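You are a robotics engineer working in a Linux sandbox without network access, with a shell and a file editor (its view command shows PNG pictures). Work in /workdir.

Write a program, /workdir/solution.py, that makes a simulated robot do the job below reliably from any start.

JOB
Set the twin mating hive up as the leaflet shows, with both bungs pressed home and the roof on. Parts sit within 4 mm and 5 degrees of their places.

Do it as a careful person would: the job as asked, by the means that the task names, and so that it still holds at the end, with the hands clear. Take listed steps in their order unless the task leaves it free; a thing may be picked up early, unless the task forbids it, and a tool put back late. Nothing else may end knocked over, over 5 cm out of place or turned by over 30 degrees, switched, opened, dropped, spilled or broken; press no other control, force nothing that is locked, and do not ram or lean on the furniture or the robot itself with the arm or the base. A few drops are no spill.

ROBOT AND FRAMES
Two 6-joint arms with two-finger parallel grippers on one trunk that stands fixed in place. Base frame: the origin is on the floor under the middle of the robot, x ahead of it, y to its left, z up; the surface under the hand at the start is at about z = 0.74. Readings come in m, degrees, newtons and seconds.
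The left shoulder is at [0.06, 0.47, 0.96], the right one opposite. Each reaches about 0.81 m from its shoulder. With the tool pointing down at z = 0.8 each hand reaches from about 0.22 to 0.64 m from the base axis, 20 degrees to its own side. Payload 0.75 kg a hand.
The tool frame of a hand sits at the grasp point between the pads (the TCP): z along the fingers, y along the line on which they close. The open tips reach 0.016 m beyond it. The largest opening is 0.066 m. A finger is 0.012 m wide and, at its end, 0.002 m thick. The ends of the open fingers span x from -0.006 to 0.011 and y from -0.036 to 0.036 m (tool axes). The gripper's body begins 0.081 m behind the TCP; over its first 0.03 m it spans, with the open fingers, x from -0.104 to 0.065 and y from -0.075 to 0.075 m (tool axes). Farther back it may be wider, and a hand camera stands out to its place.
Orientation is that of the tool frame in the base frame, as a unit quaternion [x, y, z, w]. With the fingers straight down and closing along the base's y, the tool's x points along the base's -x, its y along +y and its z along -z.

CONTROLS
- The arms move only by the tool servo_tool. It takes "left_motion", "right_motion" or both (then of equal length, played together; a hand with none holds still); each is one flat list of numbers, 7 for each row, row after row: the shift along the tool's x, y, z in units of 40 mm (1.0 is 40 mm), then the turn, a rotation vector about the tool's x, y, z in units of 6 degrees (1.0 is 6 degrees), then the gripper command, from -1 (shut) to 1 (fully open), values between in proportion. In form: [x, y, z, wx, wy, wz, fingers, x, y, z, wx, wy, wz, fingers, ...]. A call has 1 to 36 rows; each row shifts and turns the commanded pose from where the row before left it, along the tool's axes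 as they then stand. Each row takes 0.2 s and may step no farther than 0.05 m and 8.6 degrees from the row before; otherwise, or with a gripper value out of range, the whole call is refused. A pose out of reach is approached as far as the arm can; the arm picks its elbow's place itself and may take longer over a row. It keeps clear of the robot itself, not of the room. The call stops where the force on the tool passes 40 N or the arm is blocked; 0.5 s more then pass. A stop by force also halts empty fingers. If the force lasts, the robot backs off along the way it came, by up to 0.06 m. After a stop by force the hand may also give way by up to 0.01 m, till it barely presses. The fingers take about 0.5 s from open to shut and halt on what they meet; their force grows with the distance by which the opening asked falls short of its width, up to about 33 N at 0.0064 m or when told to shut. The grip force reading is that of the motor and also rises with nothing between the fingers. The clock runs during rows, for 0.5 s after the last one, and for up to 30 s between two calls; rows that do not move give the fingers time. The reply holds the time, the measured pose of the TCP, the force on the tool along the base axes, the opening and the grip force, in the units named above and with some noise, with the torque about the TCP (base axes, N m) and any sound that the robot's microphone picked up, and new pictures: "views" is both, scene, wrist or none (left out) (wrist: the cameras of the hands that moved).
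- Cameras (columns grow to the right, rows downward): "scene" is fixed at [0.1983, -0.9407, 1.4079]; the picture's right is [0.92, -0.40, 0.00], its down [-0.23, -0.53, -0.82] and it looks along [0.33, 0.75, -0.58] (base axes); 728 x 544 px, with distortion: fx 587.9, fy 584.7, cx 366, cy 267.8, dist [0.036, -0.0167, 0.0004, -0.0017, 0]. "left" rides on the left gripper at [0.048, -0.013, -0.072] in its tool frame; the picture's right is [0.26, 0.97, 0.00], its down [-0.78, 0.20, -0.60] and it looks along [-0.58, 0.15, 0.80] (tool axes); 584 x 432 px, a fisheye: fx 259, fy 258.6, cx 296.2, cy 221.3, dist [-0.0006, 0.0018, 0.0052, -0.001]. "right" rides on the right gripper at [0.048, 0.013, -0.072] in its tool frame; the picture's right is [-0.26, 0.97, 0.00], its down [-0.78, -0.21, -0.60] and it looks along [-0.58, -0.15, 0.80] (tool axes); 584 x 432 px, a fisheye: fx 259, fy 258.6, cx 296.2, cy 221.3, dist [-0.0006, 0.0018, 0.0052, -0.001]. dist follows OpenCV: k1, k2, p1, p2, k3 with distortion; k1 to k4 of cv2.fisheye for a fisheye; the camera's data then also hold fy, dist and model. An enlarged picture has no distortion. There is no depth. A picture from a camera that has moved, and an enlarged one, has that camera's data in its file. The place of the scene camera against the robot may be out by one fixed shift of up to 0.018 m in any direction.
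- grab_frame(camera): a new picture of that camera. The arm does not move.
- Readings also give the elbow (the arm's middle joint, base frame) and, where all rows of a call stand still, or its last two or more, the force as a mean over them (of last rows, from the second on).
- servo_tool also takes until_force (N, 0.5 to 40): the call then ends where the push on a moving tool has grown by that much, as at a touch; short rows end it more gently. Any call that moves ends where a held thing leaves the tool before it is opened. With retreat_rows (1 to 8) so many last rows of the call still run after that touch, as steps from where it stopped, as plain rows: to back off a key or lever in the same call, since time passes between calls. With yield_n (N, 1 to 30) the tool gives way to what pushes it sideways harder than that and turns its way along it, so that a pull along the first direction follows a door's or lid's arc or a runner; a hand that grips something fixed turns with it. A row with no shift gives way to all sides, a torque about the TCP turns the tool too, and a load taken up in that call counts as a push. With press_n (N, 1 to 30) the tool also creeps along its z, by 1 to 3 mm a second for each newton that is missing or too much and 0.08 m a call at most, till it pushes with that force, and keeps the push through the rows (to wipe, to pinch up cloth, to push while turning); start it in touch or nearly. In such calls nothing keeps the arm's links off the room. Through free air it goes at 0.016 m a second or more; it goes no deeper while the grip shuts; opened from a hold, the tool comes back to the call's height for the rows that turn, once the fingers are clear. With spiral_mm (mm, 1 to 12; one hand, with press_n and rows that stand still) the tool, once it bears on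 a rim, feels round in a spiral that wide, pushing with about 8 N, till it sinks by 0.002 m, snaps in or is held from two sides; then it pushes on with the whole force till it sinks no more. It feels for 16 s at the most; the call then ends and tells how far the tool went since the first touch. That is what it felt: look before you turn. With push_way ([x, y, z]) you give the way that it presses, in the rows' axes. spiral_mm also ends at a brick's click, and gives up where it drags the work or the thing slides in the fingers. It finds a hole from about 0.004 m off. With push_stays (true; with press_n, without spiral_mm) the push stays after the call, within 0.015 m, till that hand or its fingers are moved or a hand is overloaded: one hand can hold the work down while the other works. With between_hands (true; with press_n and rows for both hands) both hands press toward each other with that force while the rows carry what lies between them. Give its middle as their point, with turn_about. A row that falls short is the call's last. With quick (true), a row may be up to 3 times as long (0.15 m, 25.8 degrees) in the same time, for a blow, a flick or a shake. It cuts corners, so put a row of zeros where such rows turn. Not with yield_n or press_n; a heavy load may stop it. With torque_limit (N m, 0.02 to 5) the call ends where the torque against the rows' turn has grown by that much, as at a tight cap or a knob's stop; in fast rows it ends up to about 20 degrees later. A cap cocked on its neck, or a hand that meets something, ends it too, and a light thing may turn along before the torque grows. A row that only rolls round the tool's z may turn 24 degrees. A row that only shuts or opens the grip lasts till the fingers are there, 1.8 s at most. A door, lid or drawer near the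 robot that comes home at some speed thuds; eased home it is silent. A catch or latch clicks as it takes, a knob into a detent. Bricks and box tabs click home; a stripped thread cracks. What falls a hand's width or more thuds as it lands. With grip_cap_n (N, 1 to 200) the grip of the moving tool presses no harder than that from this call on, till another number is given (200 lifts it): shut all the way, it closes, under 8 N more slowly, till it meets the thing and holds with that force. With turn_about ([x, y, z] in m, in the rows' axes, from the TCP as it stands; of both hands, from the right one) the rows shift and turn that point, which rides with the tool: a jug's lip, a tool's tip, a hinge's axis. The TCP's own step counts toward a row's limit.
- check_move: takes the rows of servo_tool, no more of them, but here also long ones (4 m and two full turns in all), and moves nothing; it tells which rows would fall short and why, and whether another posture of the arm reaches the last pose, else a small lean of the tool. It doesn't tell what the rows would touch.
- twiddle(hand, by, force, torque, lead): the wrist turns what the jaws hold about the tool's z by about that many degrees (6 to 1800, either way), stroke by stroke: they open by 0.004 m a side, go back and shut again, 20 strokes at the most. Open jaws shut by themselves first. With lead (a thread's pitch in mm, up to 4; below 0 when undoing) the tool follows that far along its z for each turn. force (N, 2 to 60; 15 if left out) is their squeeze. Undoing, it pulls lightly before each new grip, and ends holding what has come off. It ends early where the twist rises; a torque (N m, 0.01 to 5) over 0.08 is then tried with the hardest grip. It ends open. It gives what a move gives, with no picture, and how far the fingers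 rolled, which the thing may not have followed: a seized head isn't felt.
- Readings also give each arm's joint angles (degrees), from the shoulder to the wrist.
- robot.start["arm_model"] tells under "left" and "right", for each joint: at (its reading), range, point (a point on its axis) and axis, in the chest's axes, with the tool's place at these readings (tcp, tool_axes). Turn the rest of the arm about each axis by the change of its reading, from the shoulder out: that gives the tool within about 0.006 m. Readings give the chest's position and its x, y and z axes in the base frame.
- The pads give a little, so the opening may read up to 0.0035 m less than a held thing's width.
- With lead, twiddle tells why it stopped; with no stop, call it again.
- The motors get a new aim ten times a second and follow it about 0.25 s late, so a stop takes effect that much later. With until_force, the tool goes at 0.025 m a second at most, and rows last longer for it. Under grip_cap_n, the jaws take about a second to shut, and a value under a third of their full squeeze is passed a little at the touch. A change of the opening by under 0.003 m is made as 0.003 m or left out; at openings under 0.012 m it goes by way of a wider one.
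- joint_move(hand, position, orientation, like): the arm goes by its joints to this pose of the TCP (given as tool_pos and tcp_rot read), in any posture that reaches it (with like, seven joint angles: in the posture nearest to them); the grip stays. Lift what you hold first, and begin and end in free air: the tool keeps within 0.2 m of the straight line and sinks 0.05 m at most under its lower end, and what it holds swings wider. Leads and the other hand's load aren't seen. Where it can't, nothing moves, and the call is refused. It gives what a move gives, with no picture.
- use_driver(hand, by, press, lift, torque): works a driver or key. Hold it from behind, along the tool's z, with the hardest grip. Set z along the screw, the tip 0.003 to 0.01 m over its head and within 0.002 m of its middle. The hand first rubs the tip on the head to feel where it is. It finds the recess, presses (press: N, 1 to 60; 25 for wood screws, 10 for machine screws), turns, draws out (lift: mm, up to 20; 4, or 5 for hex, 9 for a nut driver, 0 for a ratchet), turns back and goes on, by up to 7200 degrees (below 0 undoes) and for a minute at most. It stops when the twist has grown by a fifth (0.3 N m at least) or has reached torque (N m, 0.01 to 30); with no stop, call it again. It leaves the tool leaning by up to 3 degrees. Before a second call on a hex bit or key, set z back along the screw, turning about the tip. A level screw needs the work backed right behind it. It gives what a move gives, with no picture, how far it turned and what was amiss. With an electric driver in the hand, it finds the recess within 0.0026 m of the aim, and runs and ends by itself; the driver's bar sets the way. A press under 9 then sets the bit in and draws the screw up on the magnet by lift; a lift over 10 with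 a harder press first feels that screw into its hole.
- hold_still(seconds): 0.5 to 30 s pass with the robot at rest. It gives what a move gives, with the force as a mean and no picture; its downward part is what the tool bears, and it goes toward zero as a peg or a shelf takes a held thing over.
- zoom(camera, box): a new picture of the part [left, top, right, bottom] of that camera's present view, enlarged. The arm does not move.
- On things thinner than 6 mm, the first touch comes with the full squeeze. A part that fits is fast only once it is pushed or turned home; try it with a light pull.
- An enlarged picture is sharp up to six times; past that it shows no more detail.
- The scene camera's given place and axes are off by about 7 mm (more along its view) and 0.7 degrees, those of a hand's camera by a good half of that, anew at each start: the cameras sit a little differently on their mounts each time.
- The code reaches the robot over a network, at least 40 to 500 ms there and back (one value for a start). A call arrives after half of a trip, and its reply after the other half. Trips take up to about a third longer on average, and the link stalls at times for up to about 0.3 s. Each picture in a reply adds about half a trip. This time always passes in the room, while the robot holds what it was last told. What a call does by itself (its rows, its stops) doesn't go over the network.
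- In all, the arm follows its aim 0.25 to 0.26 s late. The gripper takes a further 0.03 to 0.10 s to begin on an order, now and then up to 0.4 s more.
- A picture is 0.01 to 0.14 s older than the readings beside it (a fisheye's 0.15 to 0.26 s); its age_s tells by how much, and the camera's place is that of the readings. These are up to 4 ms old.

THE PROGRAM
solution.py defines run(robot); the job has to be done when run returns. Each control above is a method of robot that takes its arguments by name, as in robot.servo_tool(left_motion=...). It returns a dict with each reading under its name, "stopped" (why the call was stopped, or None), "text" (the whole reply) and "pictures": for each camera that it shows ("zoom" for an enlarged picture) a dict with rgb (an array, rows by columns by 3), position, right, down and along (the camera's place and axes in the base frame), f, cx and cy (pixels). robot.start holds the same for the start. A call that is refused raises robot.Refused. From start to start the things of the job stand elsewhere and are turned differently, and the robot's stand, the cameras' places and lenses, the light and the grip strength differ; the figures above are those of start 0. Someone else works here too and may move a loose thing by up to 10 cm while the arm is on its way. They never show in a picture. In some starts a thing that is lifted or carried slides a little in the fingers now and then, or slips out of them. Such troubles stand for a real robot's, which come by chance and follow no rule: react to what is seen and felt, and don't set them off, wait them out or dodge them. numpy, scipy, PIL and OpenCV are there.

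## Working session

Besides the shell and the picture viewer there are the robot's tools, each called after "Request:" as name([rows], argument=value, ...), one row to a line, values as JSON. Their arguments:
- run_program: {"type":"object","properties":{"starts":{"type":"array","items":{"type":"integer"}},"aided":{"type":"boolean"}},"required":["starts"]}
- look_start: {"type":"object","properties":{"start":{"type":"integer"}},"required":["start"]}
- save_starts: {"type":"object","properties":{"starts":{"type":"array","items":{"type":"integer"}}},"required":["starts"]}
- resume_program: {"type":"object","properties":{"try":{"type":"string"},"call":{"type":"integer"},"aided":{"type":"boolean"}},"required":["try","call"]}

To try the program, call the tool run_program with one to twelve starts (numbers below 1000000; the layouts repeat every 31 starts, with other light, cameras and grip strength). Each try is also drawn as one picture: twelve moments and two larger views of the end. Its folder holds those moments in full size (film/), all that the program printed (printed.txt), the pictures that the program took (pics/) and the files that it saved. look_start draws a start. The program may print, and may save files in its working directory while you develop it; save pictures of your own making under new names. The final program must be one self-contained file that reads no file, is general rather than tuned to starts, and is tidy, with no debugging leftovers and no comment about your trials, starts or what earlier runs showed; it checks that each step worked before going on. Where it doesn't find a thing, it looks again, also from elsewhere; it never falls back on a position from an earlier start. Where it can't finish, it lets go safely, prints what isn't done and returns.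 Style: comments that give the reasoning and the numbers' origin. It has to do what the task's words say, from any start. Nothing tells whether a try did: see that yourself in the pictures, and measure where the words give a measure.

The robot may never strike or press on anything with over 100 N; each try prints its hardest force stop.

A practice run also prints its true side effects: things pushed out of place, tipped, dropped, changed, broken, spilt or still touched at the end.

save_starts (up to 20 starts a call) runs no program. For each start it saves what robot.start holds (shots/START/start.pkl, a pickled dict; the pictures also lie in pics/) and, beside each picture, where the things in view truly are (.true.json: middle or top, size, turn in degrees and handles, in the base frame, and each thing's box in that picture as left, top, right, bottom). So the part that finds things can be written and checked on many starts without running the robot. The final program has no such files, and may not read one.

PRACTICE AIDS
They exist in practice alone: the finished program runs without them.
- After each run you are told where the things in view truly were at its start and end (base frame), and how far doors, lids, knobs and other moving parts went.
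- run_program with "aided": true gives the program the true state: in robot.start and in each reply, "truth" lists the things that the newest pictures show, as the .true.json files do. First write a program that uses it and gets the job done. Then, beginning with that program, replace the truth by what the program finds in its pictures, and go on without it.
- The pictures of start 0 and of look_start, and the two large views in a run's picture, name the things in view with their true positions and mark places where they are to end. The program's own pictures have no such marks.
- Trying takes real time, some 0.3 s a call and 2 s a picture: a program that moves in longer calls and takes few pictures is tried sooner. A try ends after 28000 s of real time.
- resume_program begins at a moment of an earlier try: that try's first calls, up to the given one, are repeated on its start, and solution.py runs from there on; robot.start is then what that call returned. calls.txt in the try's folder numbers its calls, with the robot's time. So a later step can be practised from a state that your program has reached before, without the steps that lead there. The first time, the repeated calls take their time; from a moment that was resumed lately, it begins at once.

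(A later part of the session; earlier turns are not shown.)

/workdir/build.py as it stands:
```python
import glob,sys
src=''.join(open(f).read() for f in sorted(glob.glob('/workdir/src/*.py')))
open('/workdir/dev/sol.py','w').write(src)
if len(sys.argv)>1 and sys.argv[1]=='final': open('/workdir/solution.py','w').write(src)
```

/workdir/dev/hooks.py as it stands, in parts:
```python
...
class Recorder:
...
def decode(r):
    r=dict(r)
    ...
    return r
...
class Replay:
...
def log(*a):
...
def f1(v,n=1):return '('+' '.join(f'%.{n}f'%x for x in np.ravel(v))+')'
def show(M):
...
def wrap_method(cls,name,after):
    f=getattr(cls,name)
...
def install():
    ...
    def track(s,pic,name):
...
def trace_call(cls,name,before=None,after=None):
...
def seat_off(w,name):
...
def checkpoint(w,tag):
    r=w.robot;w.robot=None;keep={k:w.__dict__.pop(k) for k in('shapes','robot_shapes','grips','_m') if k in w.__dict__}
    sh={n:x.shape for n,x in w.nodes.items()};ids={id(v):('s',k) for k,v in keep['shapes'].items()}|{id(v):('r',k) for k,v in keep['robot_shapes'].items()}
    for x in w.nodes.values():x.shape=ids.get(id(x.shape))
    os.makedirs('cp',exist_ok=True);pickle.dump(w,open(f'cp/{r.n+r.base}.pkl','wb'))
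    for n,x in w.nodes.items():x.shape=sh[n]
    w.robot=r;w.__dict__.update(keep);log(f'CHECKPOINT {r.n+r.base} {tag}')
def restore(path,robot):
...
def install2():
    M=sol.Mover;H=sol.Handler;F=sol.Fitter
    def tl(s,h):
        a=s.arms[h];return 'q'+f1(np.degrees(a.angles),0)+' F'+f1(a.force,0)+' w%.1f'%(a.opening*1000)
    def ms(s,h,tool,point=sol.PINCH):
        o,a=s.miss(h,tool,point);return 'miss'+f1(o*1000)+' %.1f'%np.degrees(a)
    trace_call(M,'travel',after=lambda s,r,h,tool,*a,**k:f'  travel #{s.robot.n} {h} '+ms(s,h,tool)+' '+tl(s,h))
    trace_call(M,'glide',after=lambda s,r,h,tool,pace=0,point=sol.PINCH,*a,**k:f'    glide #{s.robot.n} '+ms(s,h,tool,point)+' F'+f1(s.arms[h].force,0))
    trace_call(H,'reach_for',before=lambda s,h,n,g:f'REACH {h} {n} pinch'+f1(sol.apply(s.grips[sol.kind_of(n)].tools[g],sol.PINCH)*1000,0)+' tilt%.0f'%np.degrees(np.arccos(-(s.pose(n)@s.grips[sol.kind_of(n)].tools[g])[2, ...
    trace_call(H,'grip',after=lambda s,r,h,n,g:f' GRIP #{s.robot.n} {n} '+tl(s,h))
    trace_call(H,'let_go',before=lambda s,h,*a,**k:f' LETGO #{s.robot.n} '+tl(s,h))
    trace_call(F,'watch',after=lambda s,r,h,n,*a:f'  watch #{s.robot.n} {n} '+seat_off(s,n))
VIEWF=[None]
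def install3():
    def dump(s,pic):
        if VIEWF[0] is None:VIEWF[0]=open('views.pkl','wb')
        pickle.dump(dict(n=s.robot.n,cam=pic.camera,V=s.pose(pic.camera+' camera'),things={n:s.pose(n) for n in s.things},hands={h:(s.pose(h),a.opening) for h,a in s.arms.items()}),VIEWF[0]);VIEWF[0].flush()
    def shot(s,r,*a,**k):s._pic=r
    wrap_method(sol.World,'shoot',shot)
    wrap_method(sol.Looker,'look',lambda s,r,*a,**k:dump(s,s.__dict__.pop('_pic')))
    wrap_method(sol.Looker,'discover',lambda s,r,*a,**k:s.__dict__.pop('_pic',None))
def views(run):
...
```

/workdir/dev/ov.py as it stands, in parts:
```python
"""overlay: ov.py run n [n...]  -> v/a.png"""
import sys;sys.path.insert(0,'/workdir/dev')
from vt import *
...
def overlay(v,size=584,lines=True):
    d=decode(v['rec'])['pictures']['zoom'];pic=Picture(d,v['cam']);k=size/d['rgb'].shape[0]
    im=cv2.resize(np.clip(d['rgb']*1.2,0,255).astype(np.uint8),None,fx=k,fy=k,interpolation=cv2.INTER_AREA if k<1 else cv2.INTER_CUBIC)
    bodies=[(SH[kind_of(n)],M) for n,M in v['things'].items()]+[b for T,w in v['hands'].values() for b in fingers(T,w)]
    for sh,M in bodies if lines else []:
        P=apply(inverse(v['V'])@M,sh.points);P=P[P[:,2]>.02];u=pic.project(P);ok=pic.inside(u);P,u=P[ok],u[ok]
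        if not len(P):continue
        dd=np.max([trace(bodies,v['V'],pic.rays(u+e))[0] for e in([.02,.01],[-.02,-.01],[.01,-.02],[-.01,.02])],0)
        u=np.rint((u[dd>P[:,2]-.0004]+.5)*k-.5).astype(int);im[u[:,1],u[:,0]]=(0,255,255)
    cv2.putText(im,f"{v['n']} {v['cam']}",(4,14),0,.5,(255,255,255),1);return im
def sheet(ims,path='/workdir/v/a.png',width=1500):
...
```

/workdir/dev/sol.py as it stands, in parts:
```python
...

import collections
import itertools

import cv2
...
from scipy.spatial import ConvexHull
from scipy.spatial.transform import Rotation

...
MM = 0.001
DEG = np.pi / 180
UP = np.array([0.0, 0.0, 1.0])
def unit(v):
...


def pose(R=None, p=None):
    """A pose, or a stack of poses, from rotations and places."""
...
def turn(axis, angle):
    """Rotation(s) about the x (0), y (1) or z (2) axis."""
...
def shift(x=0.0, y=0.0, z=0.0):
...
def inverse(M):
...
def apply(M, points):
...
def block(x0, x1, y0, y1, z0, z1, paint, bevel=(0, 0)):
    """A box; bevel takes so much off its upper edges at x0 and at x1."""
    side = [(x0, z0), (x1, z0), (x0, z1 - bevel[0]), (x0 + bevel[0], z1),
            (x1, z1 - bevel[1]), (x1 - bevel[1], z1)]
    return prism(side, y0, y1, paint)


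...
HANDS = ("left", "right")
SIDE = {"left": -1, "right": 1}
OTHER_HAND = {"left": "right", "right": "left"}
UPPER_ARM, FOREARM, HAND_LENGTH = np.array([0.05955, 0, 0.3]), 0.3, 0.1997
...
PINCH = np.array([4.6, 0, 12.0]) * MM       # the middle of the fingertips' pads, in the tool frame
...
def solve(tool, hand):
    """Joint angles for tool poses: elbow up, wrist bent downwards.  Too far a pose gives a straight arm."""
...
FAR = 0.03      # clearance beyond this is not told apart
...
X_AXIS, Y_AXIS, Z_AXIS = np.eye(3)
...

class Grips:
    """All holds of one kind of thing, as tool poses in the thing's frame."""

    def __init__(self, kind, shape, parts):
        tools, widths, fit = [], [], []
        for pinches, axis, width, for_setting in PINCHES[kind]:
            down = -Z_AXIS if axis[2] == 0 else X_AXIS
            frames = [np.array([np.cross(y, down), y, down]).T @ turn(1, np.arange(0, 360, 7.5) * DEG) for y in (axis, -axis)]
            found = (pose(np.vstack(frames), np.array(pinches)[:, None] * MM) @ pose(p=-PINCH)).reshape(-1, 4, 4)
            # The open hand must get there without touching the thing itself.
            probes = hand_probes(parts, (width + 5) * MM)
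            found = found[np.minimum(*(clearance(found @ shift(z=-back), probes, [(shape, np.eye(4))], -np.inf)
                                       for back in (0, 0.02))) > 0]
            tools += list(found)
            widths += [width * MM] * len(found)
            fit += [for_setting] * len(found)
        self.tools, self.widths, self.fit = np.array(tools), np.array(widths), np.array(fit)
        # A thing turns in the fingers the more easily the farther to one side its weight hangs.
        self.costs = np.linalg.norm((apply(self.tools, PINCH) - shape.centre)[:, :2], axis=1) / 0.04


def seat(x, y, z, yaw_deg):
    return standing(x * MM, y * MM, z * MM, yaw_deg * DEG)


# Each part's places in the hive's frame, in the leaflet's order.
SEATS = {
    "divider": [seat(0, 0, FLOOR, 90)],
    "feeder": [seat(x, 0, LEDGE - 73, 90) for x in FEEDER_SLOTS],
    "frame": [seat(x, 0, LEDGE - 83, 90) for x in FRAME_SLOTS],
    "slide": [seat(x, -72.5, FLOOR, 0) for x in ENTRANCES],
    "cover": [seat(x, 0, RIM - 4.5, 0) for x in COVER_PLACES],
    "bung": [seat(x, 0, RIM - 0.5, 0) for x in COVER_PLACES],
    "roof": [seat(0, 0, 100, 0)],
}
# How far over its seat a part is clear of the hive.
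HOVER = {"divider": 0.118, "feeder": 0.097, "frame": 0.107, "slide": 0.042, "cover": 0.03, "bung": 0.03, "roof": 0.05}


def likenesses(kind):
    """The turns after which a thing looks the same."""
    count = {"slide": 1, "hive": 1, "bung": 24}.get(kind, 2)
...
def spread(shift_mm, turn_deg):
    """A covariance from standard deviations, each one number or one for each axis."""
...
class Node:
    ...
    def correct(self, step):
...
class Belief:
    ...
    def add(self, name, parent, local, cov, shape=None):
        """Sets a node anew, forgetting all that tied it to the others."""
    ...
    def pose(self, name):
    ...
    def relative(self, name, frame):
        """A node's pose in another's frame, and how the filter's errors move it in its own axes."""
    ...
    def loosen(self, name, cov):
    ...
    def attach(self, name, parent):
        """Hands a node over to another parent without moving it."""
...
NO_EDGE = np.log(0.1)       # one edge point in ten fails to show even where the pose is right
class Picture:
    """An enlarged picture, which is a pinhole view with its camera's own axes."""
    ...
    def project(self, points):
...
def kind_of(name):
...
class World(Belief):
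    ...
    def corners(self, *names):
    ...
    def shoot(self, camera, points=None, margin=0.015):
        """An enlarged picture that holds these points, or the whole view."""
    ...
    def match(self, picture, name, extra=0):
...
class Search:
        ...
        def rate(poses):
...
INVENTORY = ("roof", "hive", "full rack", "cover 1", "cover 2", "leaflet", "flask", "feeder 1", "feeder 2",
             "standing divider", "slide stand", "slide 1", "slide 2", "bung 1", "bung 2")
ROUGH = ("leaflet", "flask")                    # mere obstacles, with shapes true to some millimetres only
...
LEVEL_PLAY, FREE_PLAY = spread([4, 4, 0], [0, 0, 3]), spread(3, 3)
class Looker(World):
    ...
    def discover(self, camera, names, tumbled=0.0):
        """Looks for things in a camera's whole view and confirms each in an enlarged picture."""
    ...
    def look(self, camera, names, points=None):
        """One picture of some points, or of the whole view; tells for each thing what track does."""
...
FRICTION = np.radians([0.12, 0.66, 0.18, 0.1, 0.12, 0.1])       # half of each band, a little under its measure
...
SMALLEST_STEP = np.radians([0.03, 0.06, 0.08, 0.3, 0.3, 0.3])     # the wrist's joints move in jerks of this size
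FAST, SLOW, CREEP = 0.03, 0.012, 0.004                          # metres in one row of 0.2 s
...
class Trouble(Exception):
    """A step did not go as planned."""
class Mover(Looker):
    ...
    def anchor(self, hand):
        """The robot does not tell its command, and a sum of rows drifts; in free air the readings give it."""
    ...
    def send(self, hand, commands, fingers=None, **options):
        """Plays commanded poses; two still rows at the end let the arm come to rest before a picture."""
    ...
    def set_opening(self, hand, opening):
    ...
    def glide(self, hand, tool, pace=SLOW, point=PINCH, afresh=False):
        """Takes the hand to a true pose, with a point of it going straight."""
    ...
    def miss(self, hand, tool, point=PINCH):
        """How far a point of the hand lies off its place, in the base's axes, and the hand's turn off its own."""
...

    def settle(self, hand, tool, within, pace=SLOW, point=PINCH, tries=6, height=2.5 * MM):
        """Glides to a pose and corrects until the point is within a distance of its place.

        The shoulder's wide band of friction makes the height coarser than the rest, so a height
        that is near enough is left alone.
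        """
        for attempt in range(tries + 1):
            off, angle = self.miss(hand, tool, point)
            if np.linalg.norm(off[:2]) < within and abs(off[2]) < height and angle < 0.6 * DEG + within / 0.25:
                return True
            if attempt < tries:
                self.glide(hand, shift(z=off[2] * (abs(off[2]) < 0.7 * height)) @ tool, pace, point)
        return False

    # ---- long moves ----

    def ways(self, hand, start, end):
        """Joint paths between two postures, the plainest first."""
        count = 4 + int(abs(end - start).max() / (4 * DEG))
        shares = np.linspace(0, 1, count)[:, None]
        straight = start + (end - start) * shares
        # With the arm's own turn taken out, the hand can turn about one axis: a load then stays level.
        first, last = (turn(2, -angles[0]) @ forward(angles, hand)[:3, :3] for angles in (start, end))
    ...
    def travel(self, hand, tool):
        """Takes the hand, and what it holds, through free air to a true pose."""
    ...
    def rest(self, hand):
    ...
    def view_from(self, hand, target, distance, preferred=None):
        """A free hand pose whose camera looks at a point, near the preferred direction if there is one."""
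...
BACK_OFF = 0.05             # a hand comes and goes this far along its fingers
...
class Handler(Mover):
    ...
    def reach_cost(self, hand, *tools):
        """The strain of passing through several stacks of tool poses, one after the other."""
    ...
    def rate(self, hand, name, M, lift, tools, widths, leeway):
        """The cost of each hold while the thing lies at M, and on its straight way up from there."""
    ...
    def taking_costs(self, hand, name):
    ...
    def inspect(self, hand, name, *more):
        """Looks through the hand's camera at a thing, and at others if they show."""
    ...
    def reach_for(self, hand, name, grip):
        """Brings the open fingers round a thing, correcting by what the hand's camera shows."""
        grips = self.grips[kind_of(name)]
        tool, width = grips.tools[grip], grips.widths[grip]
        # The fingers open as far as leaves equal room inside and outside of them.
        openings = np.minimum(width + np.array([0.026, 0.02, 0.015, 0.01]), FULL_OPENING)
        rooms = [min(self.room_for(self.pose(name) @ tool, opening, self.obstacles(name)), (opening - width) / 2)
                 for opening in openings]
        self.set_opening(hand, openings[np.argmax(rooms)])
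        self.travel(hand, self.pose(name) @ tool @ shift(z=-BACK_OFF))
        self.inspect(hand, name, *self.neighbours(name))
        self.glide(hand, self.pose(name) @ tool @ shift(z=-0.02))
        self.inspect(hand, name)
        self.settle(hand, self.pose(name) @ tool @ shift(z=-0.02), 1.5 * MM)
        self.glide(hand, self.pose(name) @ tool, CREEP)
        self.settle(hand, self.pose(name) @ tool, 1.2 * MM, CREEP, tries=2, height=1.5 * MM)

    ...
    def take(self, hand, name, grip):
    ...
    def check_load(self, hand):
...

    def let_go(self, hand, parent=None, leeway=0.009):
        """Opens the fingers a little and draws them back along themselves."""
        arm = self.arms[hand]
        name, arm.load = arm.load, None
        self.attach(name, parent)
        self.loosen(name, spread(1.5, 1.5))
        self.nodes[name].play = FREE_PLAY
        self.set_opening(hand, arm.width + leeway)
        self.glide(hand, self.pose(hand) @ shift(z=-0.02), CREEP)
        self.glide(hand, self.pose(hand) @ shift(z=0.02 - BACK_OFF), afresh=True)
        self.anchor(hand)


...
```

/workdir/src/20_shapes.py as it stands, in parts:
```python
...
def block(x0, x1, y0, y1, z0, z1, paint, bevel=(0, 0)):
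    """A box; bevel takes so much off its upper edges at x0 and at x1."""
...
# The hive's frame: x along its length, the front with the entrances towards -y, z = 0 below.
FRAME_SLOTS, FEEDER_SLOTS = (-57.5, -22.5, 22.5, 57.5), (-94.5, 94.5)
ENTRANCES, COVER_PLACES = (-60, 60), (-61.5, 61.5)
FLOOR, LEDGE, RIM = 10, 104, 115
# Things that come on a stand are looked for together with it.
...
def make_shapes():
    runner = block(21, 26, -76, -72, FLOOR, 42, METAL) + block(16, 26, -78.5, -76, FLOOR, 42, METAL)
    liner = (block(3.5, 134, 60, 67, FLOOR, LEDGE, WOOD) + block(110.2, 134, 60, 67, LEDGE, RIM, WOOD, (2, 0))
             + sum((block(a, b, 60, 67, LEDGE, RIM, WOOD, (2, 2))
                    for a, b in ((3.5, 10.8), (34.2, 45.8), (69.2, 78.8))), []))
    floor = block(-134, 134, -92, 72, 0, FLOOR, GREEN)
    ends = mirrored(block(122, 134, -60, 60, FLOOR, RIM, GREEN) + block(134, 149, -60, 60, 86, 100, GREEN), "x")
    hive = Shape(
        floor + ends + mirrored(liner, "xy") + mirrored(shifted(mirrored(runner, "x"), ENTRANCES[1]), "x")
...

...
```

View /workdir/v/a.png

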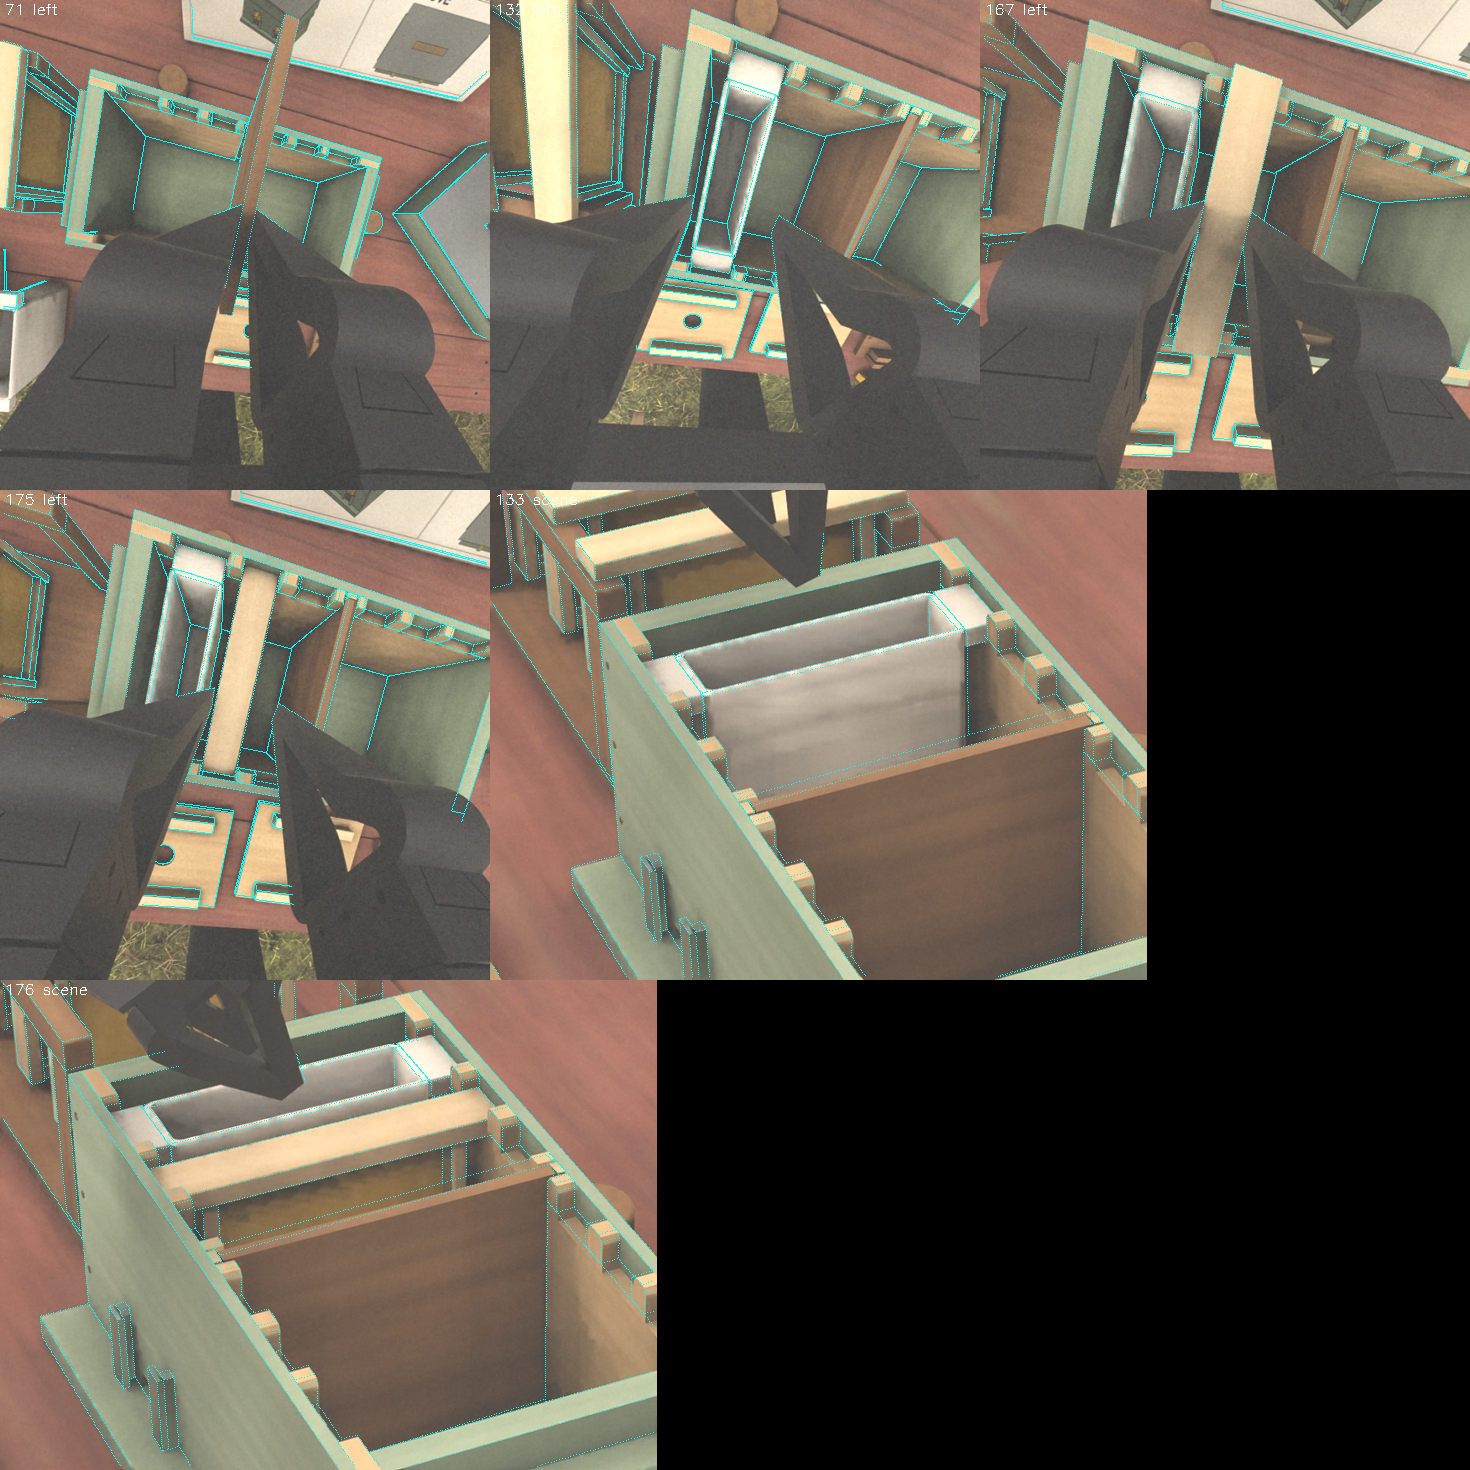

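```bash
cd /workdir && python - <<'EOF'
s=open('/workdir/src/20_shapes.py').read()
s=s.replace("FRAME_SLOTS, FEEDER_SLOTS = (-57.5, -22.5, 22.5, 57.5), (-94.5, 94.5)","FRAME_SLOTS, FEEDER_SLOTS = (-59, -24, 24, 59), (-95.5, 95.5)")
s=s.replace("FLOOR, LEDGE, RIM = 10, 104, 115","FLOOR, LEDGE, RIM = 10, 102, 115")
s=s.replace("block(110.2, 134,","block(111.5, 134,").replace("((3.5, 10.8), (34.2, 45.8), (69.2, 78.8))","((3.5, 12), (36, 47), (71, 79.5))")
open('/workdir/src/20_shapes.py','w').write(s)
EOF
python build.py; cat > dev/cz.py <<'EOF'
"""crop overlay: cz.py run n:thing:x,y,z,r ... (mm in thing's frame)"""
import sys;sys.path.insert(0,'/workdir/dev')
from ov import *
V=views(sys.argv[1]);ims=[]
for a in sys.argv[2:]:
    n,th,p=a.split(':');v=V[min(V,key=lambda k:abs(k-int(n.rstrip('r'))))];p=np.array(eval(p))*MM;th=th.replace('_',' ')
    d=decode(v['rec'])['pictures']['zoom'];pic=Picture(d,v['cam']);P=apply(inverse(v['V'])@v['things'][th],p[:3]);c=pic.project(P);r=p[3]*pic.f/P[2];S=int(os.environ.get('S',480));k=S/2/r
    rgb=cv2.warpAffine(d['rgb'],np.array([[k,0,S/2-k*c[0]],[0,k,S/2-k*c[1]]]),(S,S),flags=cv2.INTER_CUBIC)
    dd=dict(rgb=cv2.imencode('.png',rgb)[1],f=d['f']*k,cx=S/2+k*(d['cx']-.5-c[0])+.5,cy=S/2+k*(d['cy']-.5-c[1])+.5)
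    ims.append(overlay({**v,'rec':{'pictures':{'zoom':dd}}},S,not n.endswith('r')))
sheet(ims)
EOF
grep -n "watch" runs/014_start10/log.txt | tail -12 | cut -c1-130; S=490 python dev/cz.py 014_start10 132:hive:20,63,110,35 127:hive:-70,63,110,35 133:hive:70,63,110,45 
```

```text
484:  watch #277 frame 4 off(-0.3 0.0 15.1)(0.1 -0.1 0.5) sd(0.2 0.2 0.2)(0.1 0.1 0.1)
489:  watch #280 frame 4 off(0.6 -0.4 2.8)(-0.0 0.3 0.1) sd(0.2 0.2 0.1)(0.1 0.1 0.1)
497:  watch #285 frame 4 off(1.3 -0.3 -2.0)(-0.0 -0.1 0.1) sd(0.3 0.5 0.2)(0.3 0.2 0.2)
517:  watch #299 cover 1 off(-1.6 -4.1 28.8)(-0.6 -0.2 0.8) sd(0.3 0.2 0.3)(0.1 0.1 0.1)
526:  watch #305 cover 1 off(-0.4 -0.5 11.4)(-0.1 0.1 0.1) sd(0.2 0.2 0.2)(0.1 0.1 0.1)
532:  watch #308 cover 1 off(1.6 0.9 2.8)(0.2 -0.7 -0.4) sd(0.3 0.2 0.2)(0.1 0.1 0.1)
540:  watch #313 cover 1 off(2.3 -0.2 1.7)(0.1 -2.3 -0.4) sd(0.3 0.2 0.2)(0.1 0.1 0.1)
560:  watch #329 cover 2 off(-2.7 -0.8 26.6)(-4.0 0.6 0.4) sd(0.6 0.4 0.5)(0.1 0.1 0.1)
567:  watch #334 cover 2 off(-1.1 0.5 10.6)(-0.0 0.2 0.0) sd(0.6 0.3 0.5)(0.1 0.1 0.1)
572:  watch #337 cover 2 off(0.1 -0.1 11.8)(0.1 -0.0 0.3) sd(0.5 0.3 0.4)(0.1 0.1 0.1)
577:  watch #340 cover 2 off(0.4 2.4 8.3)(0.7 -0.4 0.2) sd(0.5 0.3 0.4)(0.1 0.1 0.1)
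585:  watch #345 cover 2 off(0.3 1.3 -1.0)(0.0 -0.1 0.0) sd(0.5 0.3 0.4)(0.1 0.1 0.1)
```

View /workdir/v/a.png

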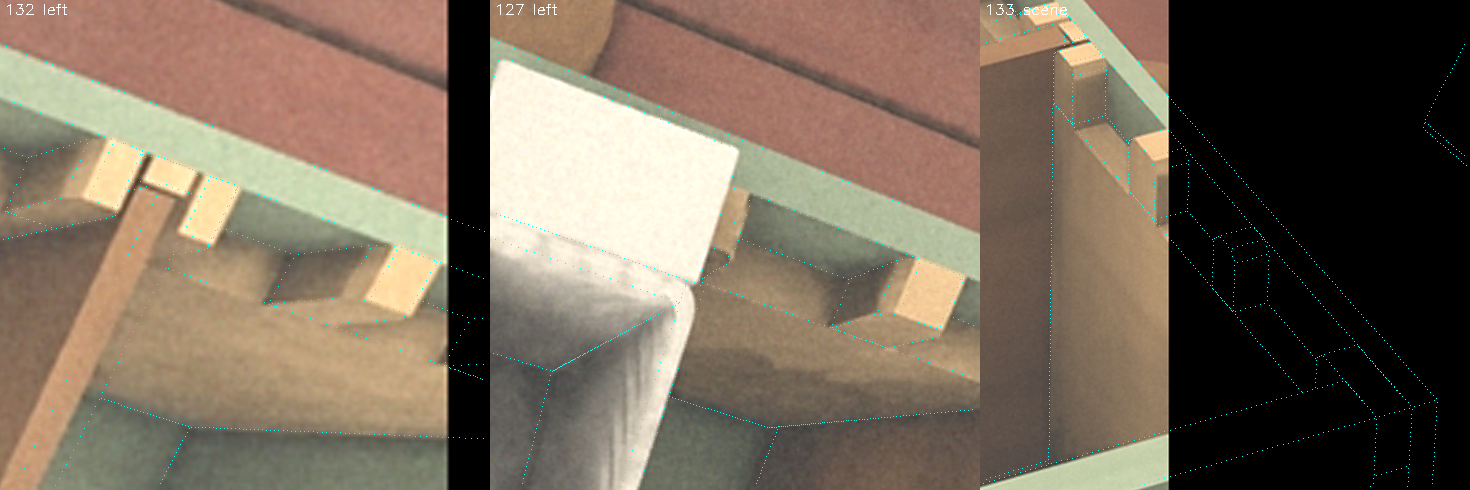

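```bash
cd /workdir && python - <<'EOF'
s=open('/workdir/src/20_shapes.py').read()
s=s.replace('''    """A box; bevel takes so much off its upper edges at x0 and at x1."""
    side = [(x0, z0), (x1, z0), (x0, z1 - bevel[0]), (x0 + bevel[0], z1),
            (x1, z1 - bevel[1]), (x1 - bevel[1], z1)]''','''    """A box; bevel takes so much off its top at x0 and at x1, and twice as much off its sides."""
    side = [(x0, z0), (x1, z0), (x0, z1 - 2 * bevel[0]), (x0 + bevel[0], z1),
            (x1, z1 - 2 * bevel[1]), (x1 - bevel[1], z1)]''')
s=s.replace("(2, 2))\n                    for a, b in ((3.5, 12), (36, 47), (71, 79.5))","(2, 2))\n                    for a, b in ((3.5, 12), (36, 47), (71, 79.5))")
open('/workdir/src/20_shapes.py','w').write(s)

s=open('/workdir/src/70_motion.py').read()
a=s.index('    def settle(self');b=s.index('    # ---- long moves ----')
s=s[:a]+'''    def settle(self, hand, tool, within, pace=SLOW, point=PINCH, tries=6, height=5 * MM):
        """Glides to a pose and corrects until the point is within a distance of its place.

        The shoulder's wide band of friction makes the height coarser than the rest, so a height
        that is near enough is left alone.
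        """
        for attempt in range(tries + 1):
            off, angle = self.miss(hand, tool, point)
            if np.linalg.norm(off[:2]) < within and abs(off[2]) < height and angle < 0.6 * DEG + within / 0.25:
                return True
            if attempt < tries:
                self.glide(hand, shift(z=off[2] * (abs(off[2]) < 0.7 * height)) @ tool, pace, point)
        return False

    def press(self, hand, force, rows=6, sway=None, way=-UP):
        """Lets the hand sink until it pushes with a force; sway lists shifts to go through meanwhile."""
        arm = self.arms[hand]
        before, shifts = arm.angles, np.zeros((rows, 3)) if sway is None else sway
        self.send(hand, pose(p=shifts) @ arm.command, press_n=force, push_way=(way @ arm.read[:3, :3]).tolist())
        arm.slack = np.clip(arm.slack + 2 * FRICTION * (arm.angles - before) / SMALLEST_STEP, -FRICTION, FRICTION)
        self.anchor(hand)

'''+s[b:]
open('/workdir/src/70_motion.py','w').write(s)

s=open('/workdir/src/35_grips.py').read()
s=s.replace('''        self.costs = np.linalg.norm((apply(self.tools, PINCH) - shape.centre)[:, :2], axis=1) / 0.04
''','''        self.costs = np.linalg.norm((apply(self.tools, PINCH) - shape.centre)[:, :2], axis=1) / 0.04

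    def beside(self, tools, widths):
        """For other holds of the same thing: the room between a hand there and one at each of these holds."""
        def balls(tools, widths):
            centres = HAND_BALLS[:, :3] + np.sign(HAND_BALLS[:, :3] * Y_AXIS) * (HAND_BALLS[:, 4] * widths[:, None] / 2)[..., None]
            return np.swapaxes(centres @ np.swapaxes(tools[:, :3, :3], 1, 2) + tools[:, None, :3, 3], 0, 1).astype(np.float32)

        room = np.full((len(tools), len(self.tools)), FAR, np.float32)
        for (a, radius_a), (b, radius_b) in itertools.product(zip(balls(tools, widths), HAND_BALLS[:, 3]),
                                                              zip(balls(self.tools, self.widths), HAND_BALLS[:, 3])):
            np.minimum(room, cdist(a, b) - radius_a - radius_b, out=room)
        # The two arms come from opposite sides.
        return np.where(tools[:, :3, 2] @ self.tools[:, :3, 2].T < 0.2, room, -FAR)

    @functools.cached_property
    def passing_costs(self):
        return passing_cost(self.beside(self.tools, self.widths))


def passing_cost(room):
    return np.where(room > 6 * MM, 8 + ((FAR - room) / (10 * MM)) ** 2, np.inf)
''')
s=s.replace('''class Grips:''','''# The hand as balls: centre, radius, and whether the ball goes along with a finger.
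HAND_BALLS = np.array([(x * MM, side * y * MM, z * MM, radius * MM, on_finger) for x, y, z, radius, on_finger in (
    (4, 6, 8, 8, 1), (1, 12, -12, 14, 1), (0, 24, -48, 25, 1), (0, 45, -92, 38, 0), (-70, 0, -110, 38, 0),
    (52, 0, -83, 32, 0), (0, 0, -150, 45, 0)) for side in ((-1, 1) if y else (1,))])


class Grips:''')
open('/workdir/src/35_grips.py','w').write(s)
s=open('/workdir/src/00_head.py').read()
s=s.replace("import collections\n","import collections\nimport functools\n").replace("from scipy.spatial.transform","from scipy.spatial.distance import cdist\nfrom scipy.spatial.transform")
open('/workdir/src/00_head.py','w').write(s)

s=open('/workdir/src/80_handling.py').read()
s=s.replace("1.2 * MM, CREEP, tries=2, height=1.5 * MM)","1.8 * MM, CREEP, tries=3, height=2 * MM)")
s=s.replace("shift(z=-0.02), 1.5 * MM)","shift(z=-0.02), 2 * MM)")
a=s.index('    def let_go(')
s=s[:a]+'''    def withdraw(self, hand, opening):
        """Opens the fingers and draws them back along themselves."""
        self.set_opening(hand, opening)
        self.glide(hand, self.pose(hand) @ shift(z=-0.02), CREEP)
        self.glide(hand, self.pose(hand) @ shift(z=0.02 - BACK_OFF), afresh=True)
        self.anchor(hand)

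    def let_go(self, hand, parent=None, leeway=0.009):
        arm = self.arms[hand]
        name, arm.load = arm.load, None
        self.attach(name, parent)
        self.loosen(name, spread(1.5, 1.5))
        self.nodes[name].play = FREE_PLAY
        self.withdraw(hand, arm.width + leeway)

    # ---- two hands ----

    def meeting(self, giver, held, tool):
        """Where in the air a thing is best passed on, and the cost; held and tool are the two holds."""
        count, taker = 4000, OTHER_HAND[giver]
        places = self.rng.uniform((0.26, -0.16, 0.98), (0.42, 0.16, 1.08), (count, 3))
        given = pose(Rotation.random(count, self.rng).as_matrix(), places)
        M = given @ inverse(held)
        tools = {giver: given, taker: M @ tool}
        cost = sum(self.reach_cost(hand, stack, stack @ shift(z=-BACK_OFF)) + abs(solve(stack, hand)[:, 3:]).sum(1) / 6
                   for hand, stack in tools.items())
        # Each wrist stays on its own side and over the thing, and the thing hangs as upright as it can.
        left, right = (apply(tools[hand], -HAND_LENGTH * UP) for hand in HANDS)
        cost += 1 - M[:, 2, 2] + np.where((left[:, 1] - right[:, 1] > 0.24) & (np.minimum(left, right)[:, 2] > 0.98), 0, np.inf)
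        return M[np.argmin(cost)], cost.min()

    def pass_on(self, giver, values):
        """Hands a thing over; values tell what each of the taker's holds will cost from then on."""
        taker, arm = OTHER_HAND[giver], self.arms[giver]
        name = arm.load
        grips, held = self.grips[kind_of(name)], inverse(self.nodes[name].local)
        costs = values + grips.costs + passing_cost(grips.beside(held[None], np.array([arm.width]))[0])
        plans = [(*self.meeting(giver, held, grips.tools[grip]), grip) for grip in np.argsort(costs)[:25]]
        M, cost, grip = min(plans, key=lambda plan: plan[1] + costs[plan[2]])
        if not np.isfinite(cost + costs[grip]):
            raise Trouble(f"the {name} cannot be handed over")
        self.rest(taker)
        self.travel(giver, M @ held)
        self.check_load(giver)
        self.reach_for(taker, name, grip)
        self.grip(taker, name, grip)
        arm.load = None
        self.withdraw(giver, arm.width + 0.016)
        self.check_load(taker)
        self.rest(giver)
'''
open('/workdir/src/80_handling.py','w').write(s)
EOF
cat > src/85_fitting.py <<'EOF'


# ---------------------------------------------------------------------------------------------
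# Setting the parts into the hive.
# ---------------------------------------------------------------------------------------------

# A part goes through one or two narrows on its way down.  For each: the height over its seat at
# which it would first touch, the height by which it is through, the level of the edge that has to
# enter, and how exactly that is lined up (mm).
NARROWS = {
    "divider": [(105, 85, 0, 0.8), (None, 0, 0, 0)],
    "feeder": [(86, 60, 0, 2.5), (13, 0, 73, 1)],
    "frame": [(96, 70, 0, 2.5), (13, 0, 83, 1)],
    "slide": [(32, 0, 0, 0.8)],
    "cover": [(4.5, 0, 0, 1)],
    "bung": [(6, 0, 0, 0.8)],
    "roof": [(34, 0, 0, 1.2)],
}
LINE_UP = 9 * MM        # the height of a hand is good to about 5 mm


class Fitter(Handler):
    def setting_costs(self, hand, name, seats, tools, widths):
        """For each hold the cost of its best seat, and that seat."""
        kind = kind_of(name)
        seats = np.array([seat @ turned for seat in seats for turned in likenesses(kind)])
        # Beside a frame there is little room for the fingers; it may drop the last bit.
        raised = shift(z=3 * MM * (kind in ("frame", "feeder")))
        costs = np.array([self.rate(hand, name, self.pose("hive") @ raised @ seat, HOVER[kind], tools, widths, 0.003)
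                          for seat in seats])
        return costs.min(0), seats[costs.argmin(0)]

    def off_seat(self, name, seat):
        """A part's shift and turn off a seat, in the hive's axes."""
        M = self.relative(name, "hive")[0]
        return M[:3, 3] - seat[:3, 3], Rotation.from_matrix(M[:3, :3] @ seat[:3, :3].T).as_rotvec()

    def watch(self, hand, name, scene=True):
        """Looks at a held part and the hive together, through the hand's camera and the scene's."""
        self.inspect(hand, name, "hive")
        if scene:
            self.look("scene", ["hive", name], self.corners(name))

    def aim(self, name, seat, height):
        return self.pose("hive") @ shift(z=height) @ seat @ inverse(self.nodes[name].local)

    def line_up(self, hand, name, seat, height, point, within):
        """Moves and looks in turn until a look finds nothing more to correct."""
        for attempt in range(4):
            self.settle(hand, self.aim(name, seat, height), within, point=point)
            self.watch(hand, name, scene=not attempt and within < 2 * MM)
            if self.settle(hand, self.aim(name, seat, height), 1.4 * within, point=point, tries=0, height=7 * MM):
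                return

    def lower(self, hand, name, seat, touch, through, point):
        """Lowers a part through a narrows, lightly pushing and, if it catches, swaying it."""
        def height():
            return self.off_seat(name, seat)[0][2]

        if through > 0:
            self.glide(hand, self.aim(name, seat, touch - 3 * MM), CREEP, point)
            self.glide(hand, self.aim(name, seat, max(through, height() - 0.012)), CREEP, point)
        else:
            self.glide(hand, self.aim(name, seat, max(touch - 3 * MM, 2 * MM)), CREEP, point)
            self.press(hand, 3, rows=4 + int(height() / (3 * MM)))
        goal = through + 5 * MM if through > 0 else min(5 * MM, touch / 2)
        for reach in (2, 3.5):
            if height() > max(goal, touch - 7 * MM if through > 0 else 0):
                angles = np.linspace(0, 4 * np.pi, 17)[1:, None]
                circle = np.c_[np.cos(angles), np.sin(angles), 0 * angles] * reach * MM * np.minimum(angles / np.pi, 1)
                self.press(hand, 2, sway=np.vstack([circle, np.zeros(3)]))
        return height() < max(goal, touch - 7 * MM if through > 0 else 0)

    def set_in(self, hand, name, seat):
        kind = kind_of(name)
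        self.rest(OTHER_HAND[hand])
        self.travel(hand, self.aim(name, seat, HOVER[kind] + 0.005))
        self.watch(hand, name, scene=False)
        for touch, through, level, within in NARROWS[kind]:
            point = apply(self.nodes[name].local, level * MM * UP)
            if touch is None:
                self.glide(hand, self.aim(name, seat, 0.012), CREEP, point)
                self.press(hand, 4, 8)
                continue
            for attempt in range(3):
                self.line_up(hand, name, seat, touch * MM + LINE_UP, point, within * MM)
                if self.lower(hand, name, seat, touch * MM, through * MM, point):
                    break
            else:
                raise Trouble(f"the {name} does not go in")
        self.watch(hand, name)
        self.let_go(hand, "hive")
        self.check_seat(name, seat, (hand, "scene"))

    def check_seat(self, name, seat, cameras):
        """Sets the guess that a part has gone home against the guess that it is still where it was left."""
        node = self.nodes[name]
        pictures = [self.shoot(camera, self.corners(name) if camera == "scene" else None) for camera in cameras]
        for picture in pictures:
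            self.track(picture, "hive")
        guesses, scores = [(seat, spread(0.8, 0.7)), (node.local, spread(3, 3))], []
        for M, cov in guesses:
            self.add(name, "hive", M, cov, node.shape)
            matches = [self.match(picture, name) for picture in pictures]
            scores.append(np.mean([match.score if match.count >= 25 else NO_EDGE for match in matches]))
        self.add(name, "hive", *guesses[int(scores[1] > scores[0] + 0.1)], node.shape)
        self.nodes[name].play = FREE_PLAY
        return [self.track(picture, name) for picture in pictures], scores

    def values(self, name, seats):
        """For each hand and hold: what it still costs to get the part into a seat."""
        grips, values = self.grips[kind_of(name)], {}
        for hand in HANDS:
            values[hand] = np.full(len(grips.tools), np.inf)
            values[hand][grips.fit] = self.setting_costs(hand, name, seats, grips.tools[grips.fit], grips.widths[grips.fit])[0]
        for _ in range(2):
            values = {hand: np.minimum(values[hand], (grips.passing_costs + values[OTHER_HAND[hand]] + grips.costs).min(1))
                      for hand in HANDS}
        return values

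    def bring(self, name, seats):
        values = self.values(name, seats)
        costs = np.array([self.taking_costs(hand, name) + values[hand] for hand in HANDS])
        side, grip = np.unravel_index(np.argmin(costs), costs.shape)
        if not np.isfinite(costs[side, grip]):
            raise Trouble(f"no way to bring the {name}")
        hand = HANDS[side]
        self.rest(OTHER_HAND[hand])
        self.take(hand, name, grip)
        for _ in range(3):
            held = inverse(self.nodes[name].local)[None]
            cost, seat = self.setting_costs(hand, name, seats, held, np.array([self.arms[hand].width]))
            if cost[0] < 15:
                self.set_in(hand, name, seat[0])
                return seat[0]
            self.pass_on(hand, values[OTHER_HAND[hand]])
            hand = OTHER_HAND[hand]

    def survey(self):
        for hand in HANDS:
            self.rest(hand)
        self.discover("scene", INVENTORY)
        for hand in HANDS:
            for x, y in ((0.45, 0.35), (0.5, 0.08)):
                self.travel(hand, self.view_from(hand, np.array([x, -y * SIDE[hand], 0.76]), 0.36, [0.6, 0.2 * SIDE[hand], -1]))
                self.look(hand, [name for name in self.things if name not in ROUGH])
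                missing = [name for name in INVENTORY if name not in self.nodes]
                if missing:
                    self.discover(hand, missing)
            self.rest(hand)
EOF
python - <<'EOF'
s=open('/workdir/dev/hooks.py').read()
s=s.replace("after=lambda s,r,h,n,*a:f'  watch","after=lambda s,r,h,n,*a,**k:f'  watch")
s=s.replace("VIEWF=[None]","""    trace_call(M,'press',before=lambda s,h,*a,**k:s.__dict__.__setitem__('_p',s.pose(h)) or f'    press{a} sway{"sway" in k}',after=lambda s,r,h,*a,**k:f'      #{s.robot.n} moved'+f1((s.pose(h)-s._p)[:3,3]*1000)+' F'+f1(s.arms[h].force,0)+(' '+seat_off(s,s.arms[h].load)[:40] if s.arms[h].load else ''))
    trace_call(F,'check_seat',after=lambda s,r,n,*a:f' CHECK #{s.robot.n} {n} {r} '+seat_off(s,n))
    trace_call(H,'pass_on',before=lambda s,h,*a:f'PASS from {h}')
VIEWF=[None]""")
s=s.replace("""    wrap_method(sol.Looker,'discover',lambda""","""    wrap_method(sol.Fitter,'check_seat',lambda s,r,*a,**k:dump(s,s.__dict__.pop('_pic')))
    wrap_method(sol.Looker,'discover',lambda""")
s=s.replace("'grips','_m')","'grips','_m','_pic')")
open('/workdir/dev/hooks.py','w').write(s)
EOF
cat > solution.py <<'EOF'
import os;os.environ['OMP_NUM_THREADS']='1'
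import sys;sys.path.insert(0,'/workdir/dev')
from sol import *
from hooks import *
def run(robot):
    install();install2();install3();main(Recorder(robot))
def underside(w,name):
    costs=np.array([w.taking_costs(h,name) for h in HANDS]);side,g=np.unravel_index(np.argmin(costs),costs.shape);h=HANDS[side];o=OTHER_HAND[h]
    M0=w.pose(name);w.rest(o);w.take(h,name,g);T0=w.pose(h)
    held=inverse(w.nodes[name].local);small=kind_of(name)=='bung'
    n=6000;M=pose(turn(0,SIDE[h]*w.rng.uniform(.7,1.0,n)*(1.6 if small else 1))@turn(2,w.rng.uniform(-3.2,3.2,n)),[.33,-SIDE[h]*.12,1.13])
    c=w.reach_cost(h,M@held)+abs(solve(M@held,h)[:,3:]).sum(1)/6;w.travel(h,M[c.argmin()]@held);w.look(h,[name])
    for d,dist in (([0,-SIDE[h],.1],.13 if small else .27),([.6,-SIDE[h],0],.14 if small else .27)):
        C=w.pose(name)[:3,3];z=unit(d);x=unit(np.cross(z,UP));R=np.array([x,np.cross(z,x),z]).T@turn(2,np.arange(0,6.28,.1))
        T=pose(R,C-dist*z)@inverse(w.nodes[o+' camera'].local);c=w.reach_cost(o,T)+abs(solve(T,o)[:,3:]).sum(1)/6
        try:w.travel(o,T[c.argmin()]);w.look(o,[name],w.corners(name))
        except Trouble as e:log('T',e)
    w.look('scene',[name],w.corners(name))
    w.rest(o);w.travel(h,T0);w.glide(h,shift(z=.004)@M0@inverse(w.nodes[name].local));w.press(h,3);w.let_go(h);w.look(h,[name])
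def main(robot):
    w=Fitter(robot);t=time.time()
    w.survey()
    log('missing',[n for n in INVENTORY if n not in w.nodes],time.time()-t)
    checkpoint(w,'surveyed')
    if w.pose('hive')[1,3]>.03:
        for n in('cover 1','bung 1','roof'):
            try:underside(w,n)
            except Trouble as e:log('TROUBLE',e)
        return
    for kind in ('slide',):
        seats=list(SEATS[kind])
        for name in [n for n in w.things if kind_of(n)==kind]:
            checkpoint(w,name)
            try:
                S=w.bring(name,seats)
                seats=[X for X in seats if np.linalg.norm(X[:3,3]-S[:3,3])>.001]
                log('DONE',name,seat_off(w,name),time.time()-t)
            except Trouble as e:
                log('TROUBLE',e)
                if any(a.load for a in w.arms.values()):return
EOF
python build.py; cat > dev/t13.py <<'EOF'
import sys;sys.path.insert(0,'/workdir/dev')
from vt import *
from hooks import *
w=restore('/workdir/runs/014_start10/cp/133.pkl',None)
for name in('slide 1','slide 2','feeder 2','bung 1','roof','cover 1'):
    t=time.time();k=kind_of(name);V=w.values(name,SEATS[k][1:] if k=='feeder' else SEATS[k]);T={h:w.taking_costs(h,name) for h in HANDS}
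    print(name,show(w.pose(name)),{h:(V[h].min().round(1),T[h].min().round(1),(V[h]+T[h]).min().round(1)) for h in HANDS},round(time.time()-t,1))
EOF
OMP_NUM_THREADS=1 python dev/t13.py | sed 's/np.float64//g'
```

```text
slide 1 (324.1 -279.5 743.0)(-162.0 -0.1 63.8) {'left': ((0.4), (inf), (inf)), 'right': ((0.7), (0.6), (9.6))} 0.3
slide 2 (283.8 -205.0 742.8)(171.1 -0.3 63.7) {'left': ((0.4), (2.5), (18.3)), 'right': ((0.7), (0.6), (9.7))} 0.2
feeder 2 (389.6 343.1 740.1)(-175.5 0.0 0.1) {'left': ((11.0), (0.4), (12.3)), 'right': ((2.4), (inf), (inf))} 0.8
bung 1 (580.5 -160.3 739.9)(-35.7 0.0 0.0) {'left': ((0.4), (inf), (inf)), 'right': ((0.4), (4.3), (24.6))} 2.1
roof (581.1 -372.0 740.0)(-127.4 0.0 -0.0) {'left': ((0.4), (inf), (inf)), 'right': ((9.7), (0.4), (10.5))} 0.1
cover 1 (381.6 -15.2 740.2)(-2.0 -0.0 0.0) {'left': ((0.4), (1.5), (1.9)), 'right': ((0.4), (1.6), (3.6))} 0.6
```

Request:
run_program(starts=[10,8], aided=true)

```text
start 10: the program ran to its end; ended at 345 s after 116 calls; force stops 0; side effects: none; picture: runs/016_start10/film.png
truly, at the start (base frame, m): twin mating hive middle [0.555, 0.061, 0.797], turned -91.0 degrees; divider middle [0.405, 0.402, 0.8], turned 0.0 degrees; mini frame middle [0.58, 0.407, 0.799], turned 0.0 degrees; mini frame middle [0.58, 0.359, 0.799], turned 0.0 degrees; mini frame middle [0.58, 0.311, 0.799], turned 0.0 degrees; mini frame middle [0.58, 0.263, 0.799], turned 0.0 degrees; mini feeder middle [0.359, 0.268, 0.78], turned 2.0 degrees; queen guard slide middle [0.291, -0.173, 0.744], turned 171.0 degrees; inner cover middle [0.368, 0.154, 0.752], turned 1.0 degrees; mini feeder middle [0.392, 0.346, 0.78], turned 5.0 degrees; queen guard slide middle [0.317, -0.248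, 0.744], turned -162.0 degrees; inner cover middle [0.384, -0.012, 0.752], turned -2.0 degrees; mating hive roof middle [0.583, -0.369, 0.775], turned 53.0 degrees; cork bung middle [0.699, 0.157, 0.749], turned 94.0 degrees; cork bung middle [0.583, -0.156, 0.749], turned -6.0 degrees
truly, at the end (base frame, m): twin mating hive middle [0.555, 0.061, 0.797], turned -91.0 degrees; divider middle [0.405, 0.402, 0.8], turned 0.0 degrees; mini frame middle [0.58, 0.407, 0.799], turned 0.0 degrees; mini frame middle [0.58, 0.359, 0.799], turned 0.0 degrees; mini frame middle [0.58, 0.311, 0.799], turned 0.0 degrees; mini frame middle [0.58, 0.263, 0.799], turned 0.0 degrees; mini feeder middle [0.359, 0.268, 0.78], turned 2.0 degrees; queen guard slide middle [0.291, -0.173, 0.744], turned 171.0 degrees; inner cover middle [0.368, 0.154, 0.752], turned 1.0 degrees; mini feeder middle [0.392, 0.346, 0.78], turned 5.0 degrees; queen guard slide middle [0.317, -0.248, 0.744], turned -162.0 degrees; inner cover middle [0.384, -0.012, 0.752], turned -1.0 degrees; mating hive roof middle [0.585, -0.367, 0.775], turned 52.0 degrees; cork bung middle [0.699, 0.157, 0.749], turned 94.0 degrees; cork bung middle [0.586, -0.155, 0.75], turned -3.0 degrees; vacuum flask middle [0.93, -0.43, 0.866], turned -90.0 degrees

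start 8: the program ran to its end; ended at 83 s after 33 calls; force stops 0; side effects: none; picture: runs/016_start8/film.png
truly, at the start (base frame, m): twin mating hive middle [0.505, 0.013, 0.797], turned -89.0 degrees; divider middle [0.355, 0.352, 0.8], turned 0.0 degrees; mini frame middle [0.53, 0.357, 0.799], turned 0.0 degrees; mini frame middle [0.53, 0.309, 0.799], turned 0.0 degrees; mini frame middle [0.53, 0.261, 0.799], turned 0.0 degrees; mini frame middle [0.53, 0.213, 0.799], turned 0.0 degrees; mini feeder middle [0.377, 0.255, 0.78], turned 135.0 degrees; queen guard slide middle [0.446, -0.255, 0.744], turned 53.0 degrees; inner cover middle [0.328, 0.08, 0.752], turned 2.0 degrees; mini feeder middle [0.483, 0.439, 0.78], turned -38.0 degrees; queen guard slide middle [0.633, -0.123, 0.744], turned 12.0 degrees; inner cover middle [0.31, -0.09, 0.752], turned 5.0 degrees; mating hive roof middle [0.401, -0.425, 0.775], turned 171.0 degrees; cork bung middle [0.454, -0.195, 0.749], turned 180.0 degrees; cork bung middle [0.713, -0.228, 0.749], turned -7.0 degrees
truly, at the end (base frame, m): twin mating hive middle [0.505, 0.013, 0.797], turned -89.0 degrees; divider middle [0.355, 0.352, 0.8], turned 0.0 degrees; mini frame middle [0.53, 0.357, 0.799], turned 0.0 degrees; mini frame middle [0.53, 0.309, 0.799], turned 0.0 degrees; mini frame middle [0.53, 0.261, 0.799], turned 0.0 degrees; mini frame middle [0.53, 0.213, 0.799], turned 0.0 degrees; mini feeder middle [0.377, 0.255, 0.78], turned 135.0 degrees; queen guard slide middle [0.446, -0.255, 0.744], turned 53.0 degrees; inner cover middle [0.328, 0.08, 0.752], turned 2.0 degrees; mini feeder middle [0.483, 0.439, 0.78], turned -38.0 degrees; queen guard slide middle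 [0.633, -0.123, 0.744], turned 12.0 degrees; inner cover middle [0.31, -0.09, 0.752], turned 5.0 degrees; mating hive roof middle [0.401, -0.425, 0.775], turned 171.0 degrees; cork bung middle [0.454, -0.195, 0.749], turned 180.0 degrees; cork bung middle [0.713, -0.228, 0.749], turned -7.0 degrees; comb section middle [0.319, 1.022, 0.794], turned -89.0 degrees
```

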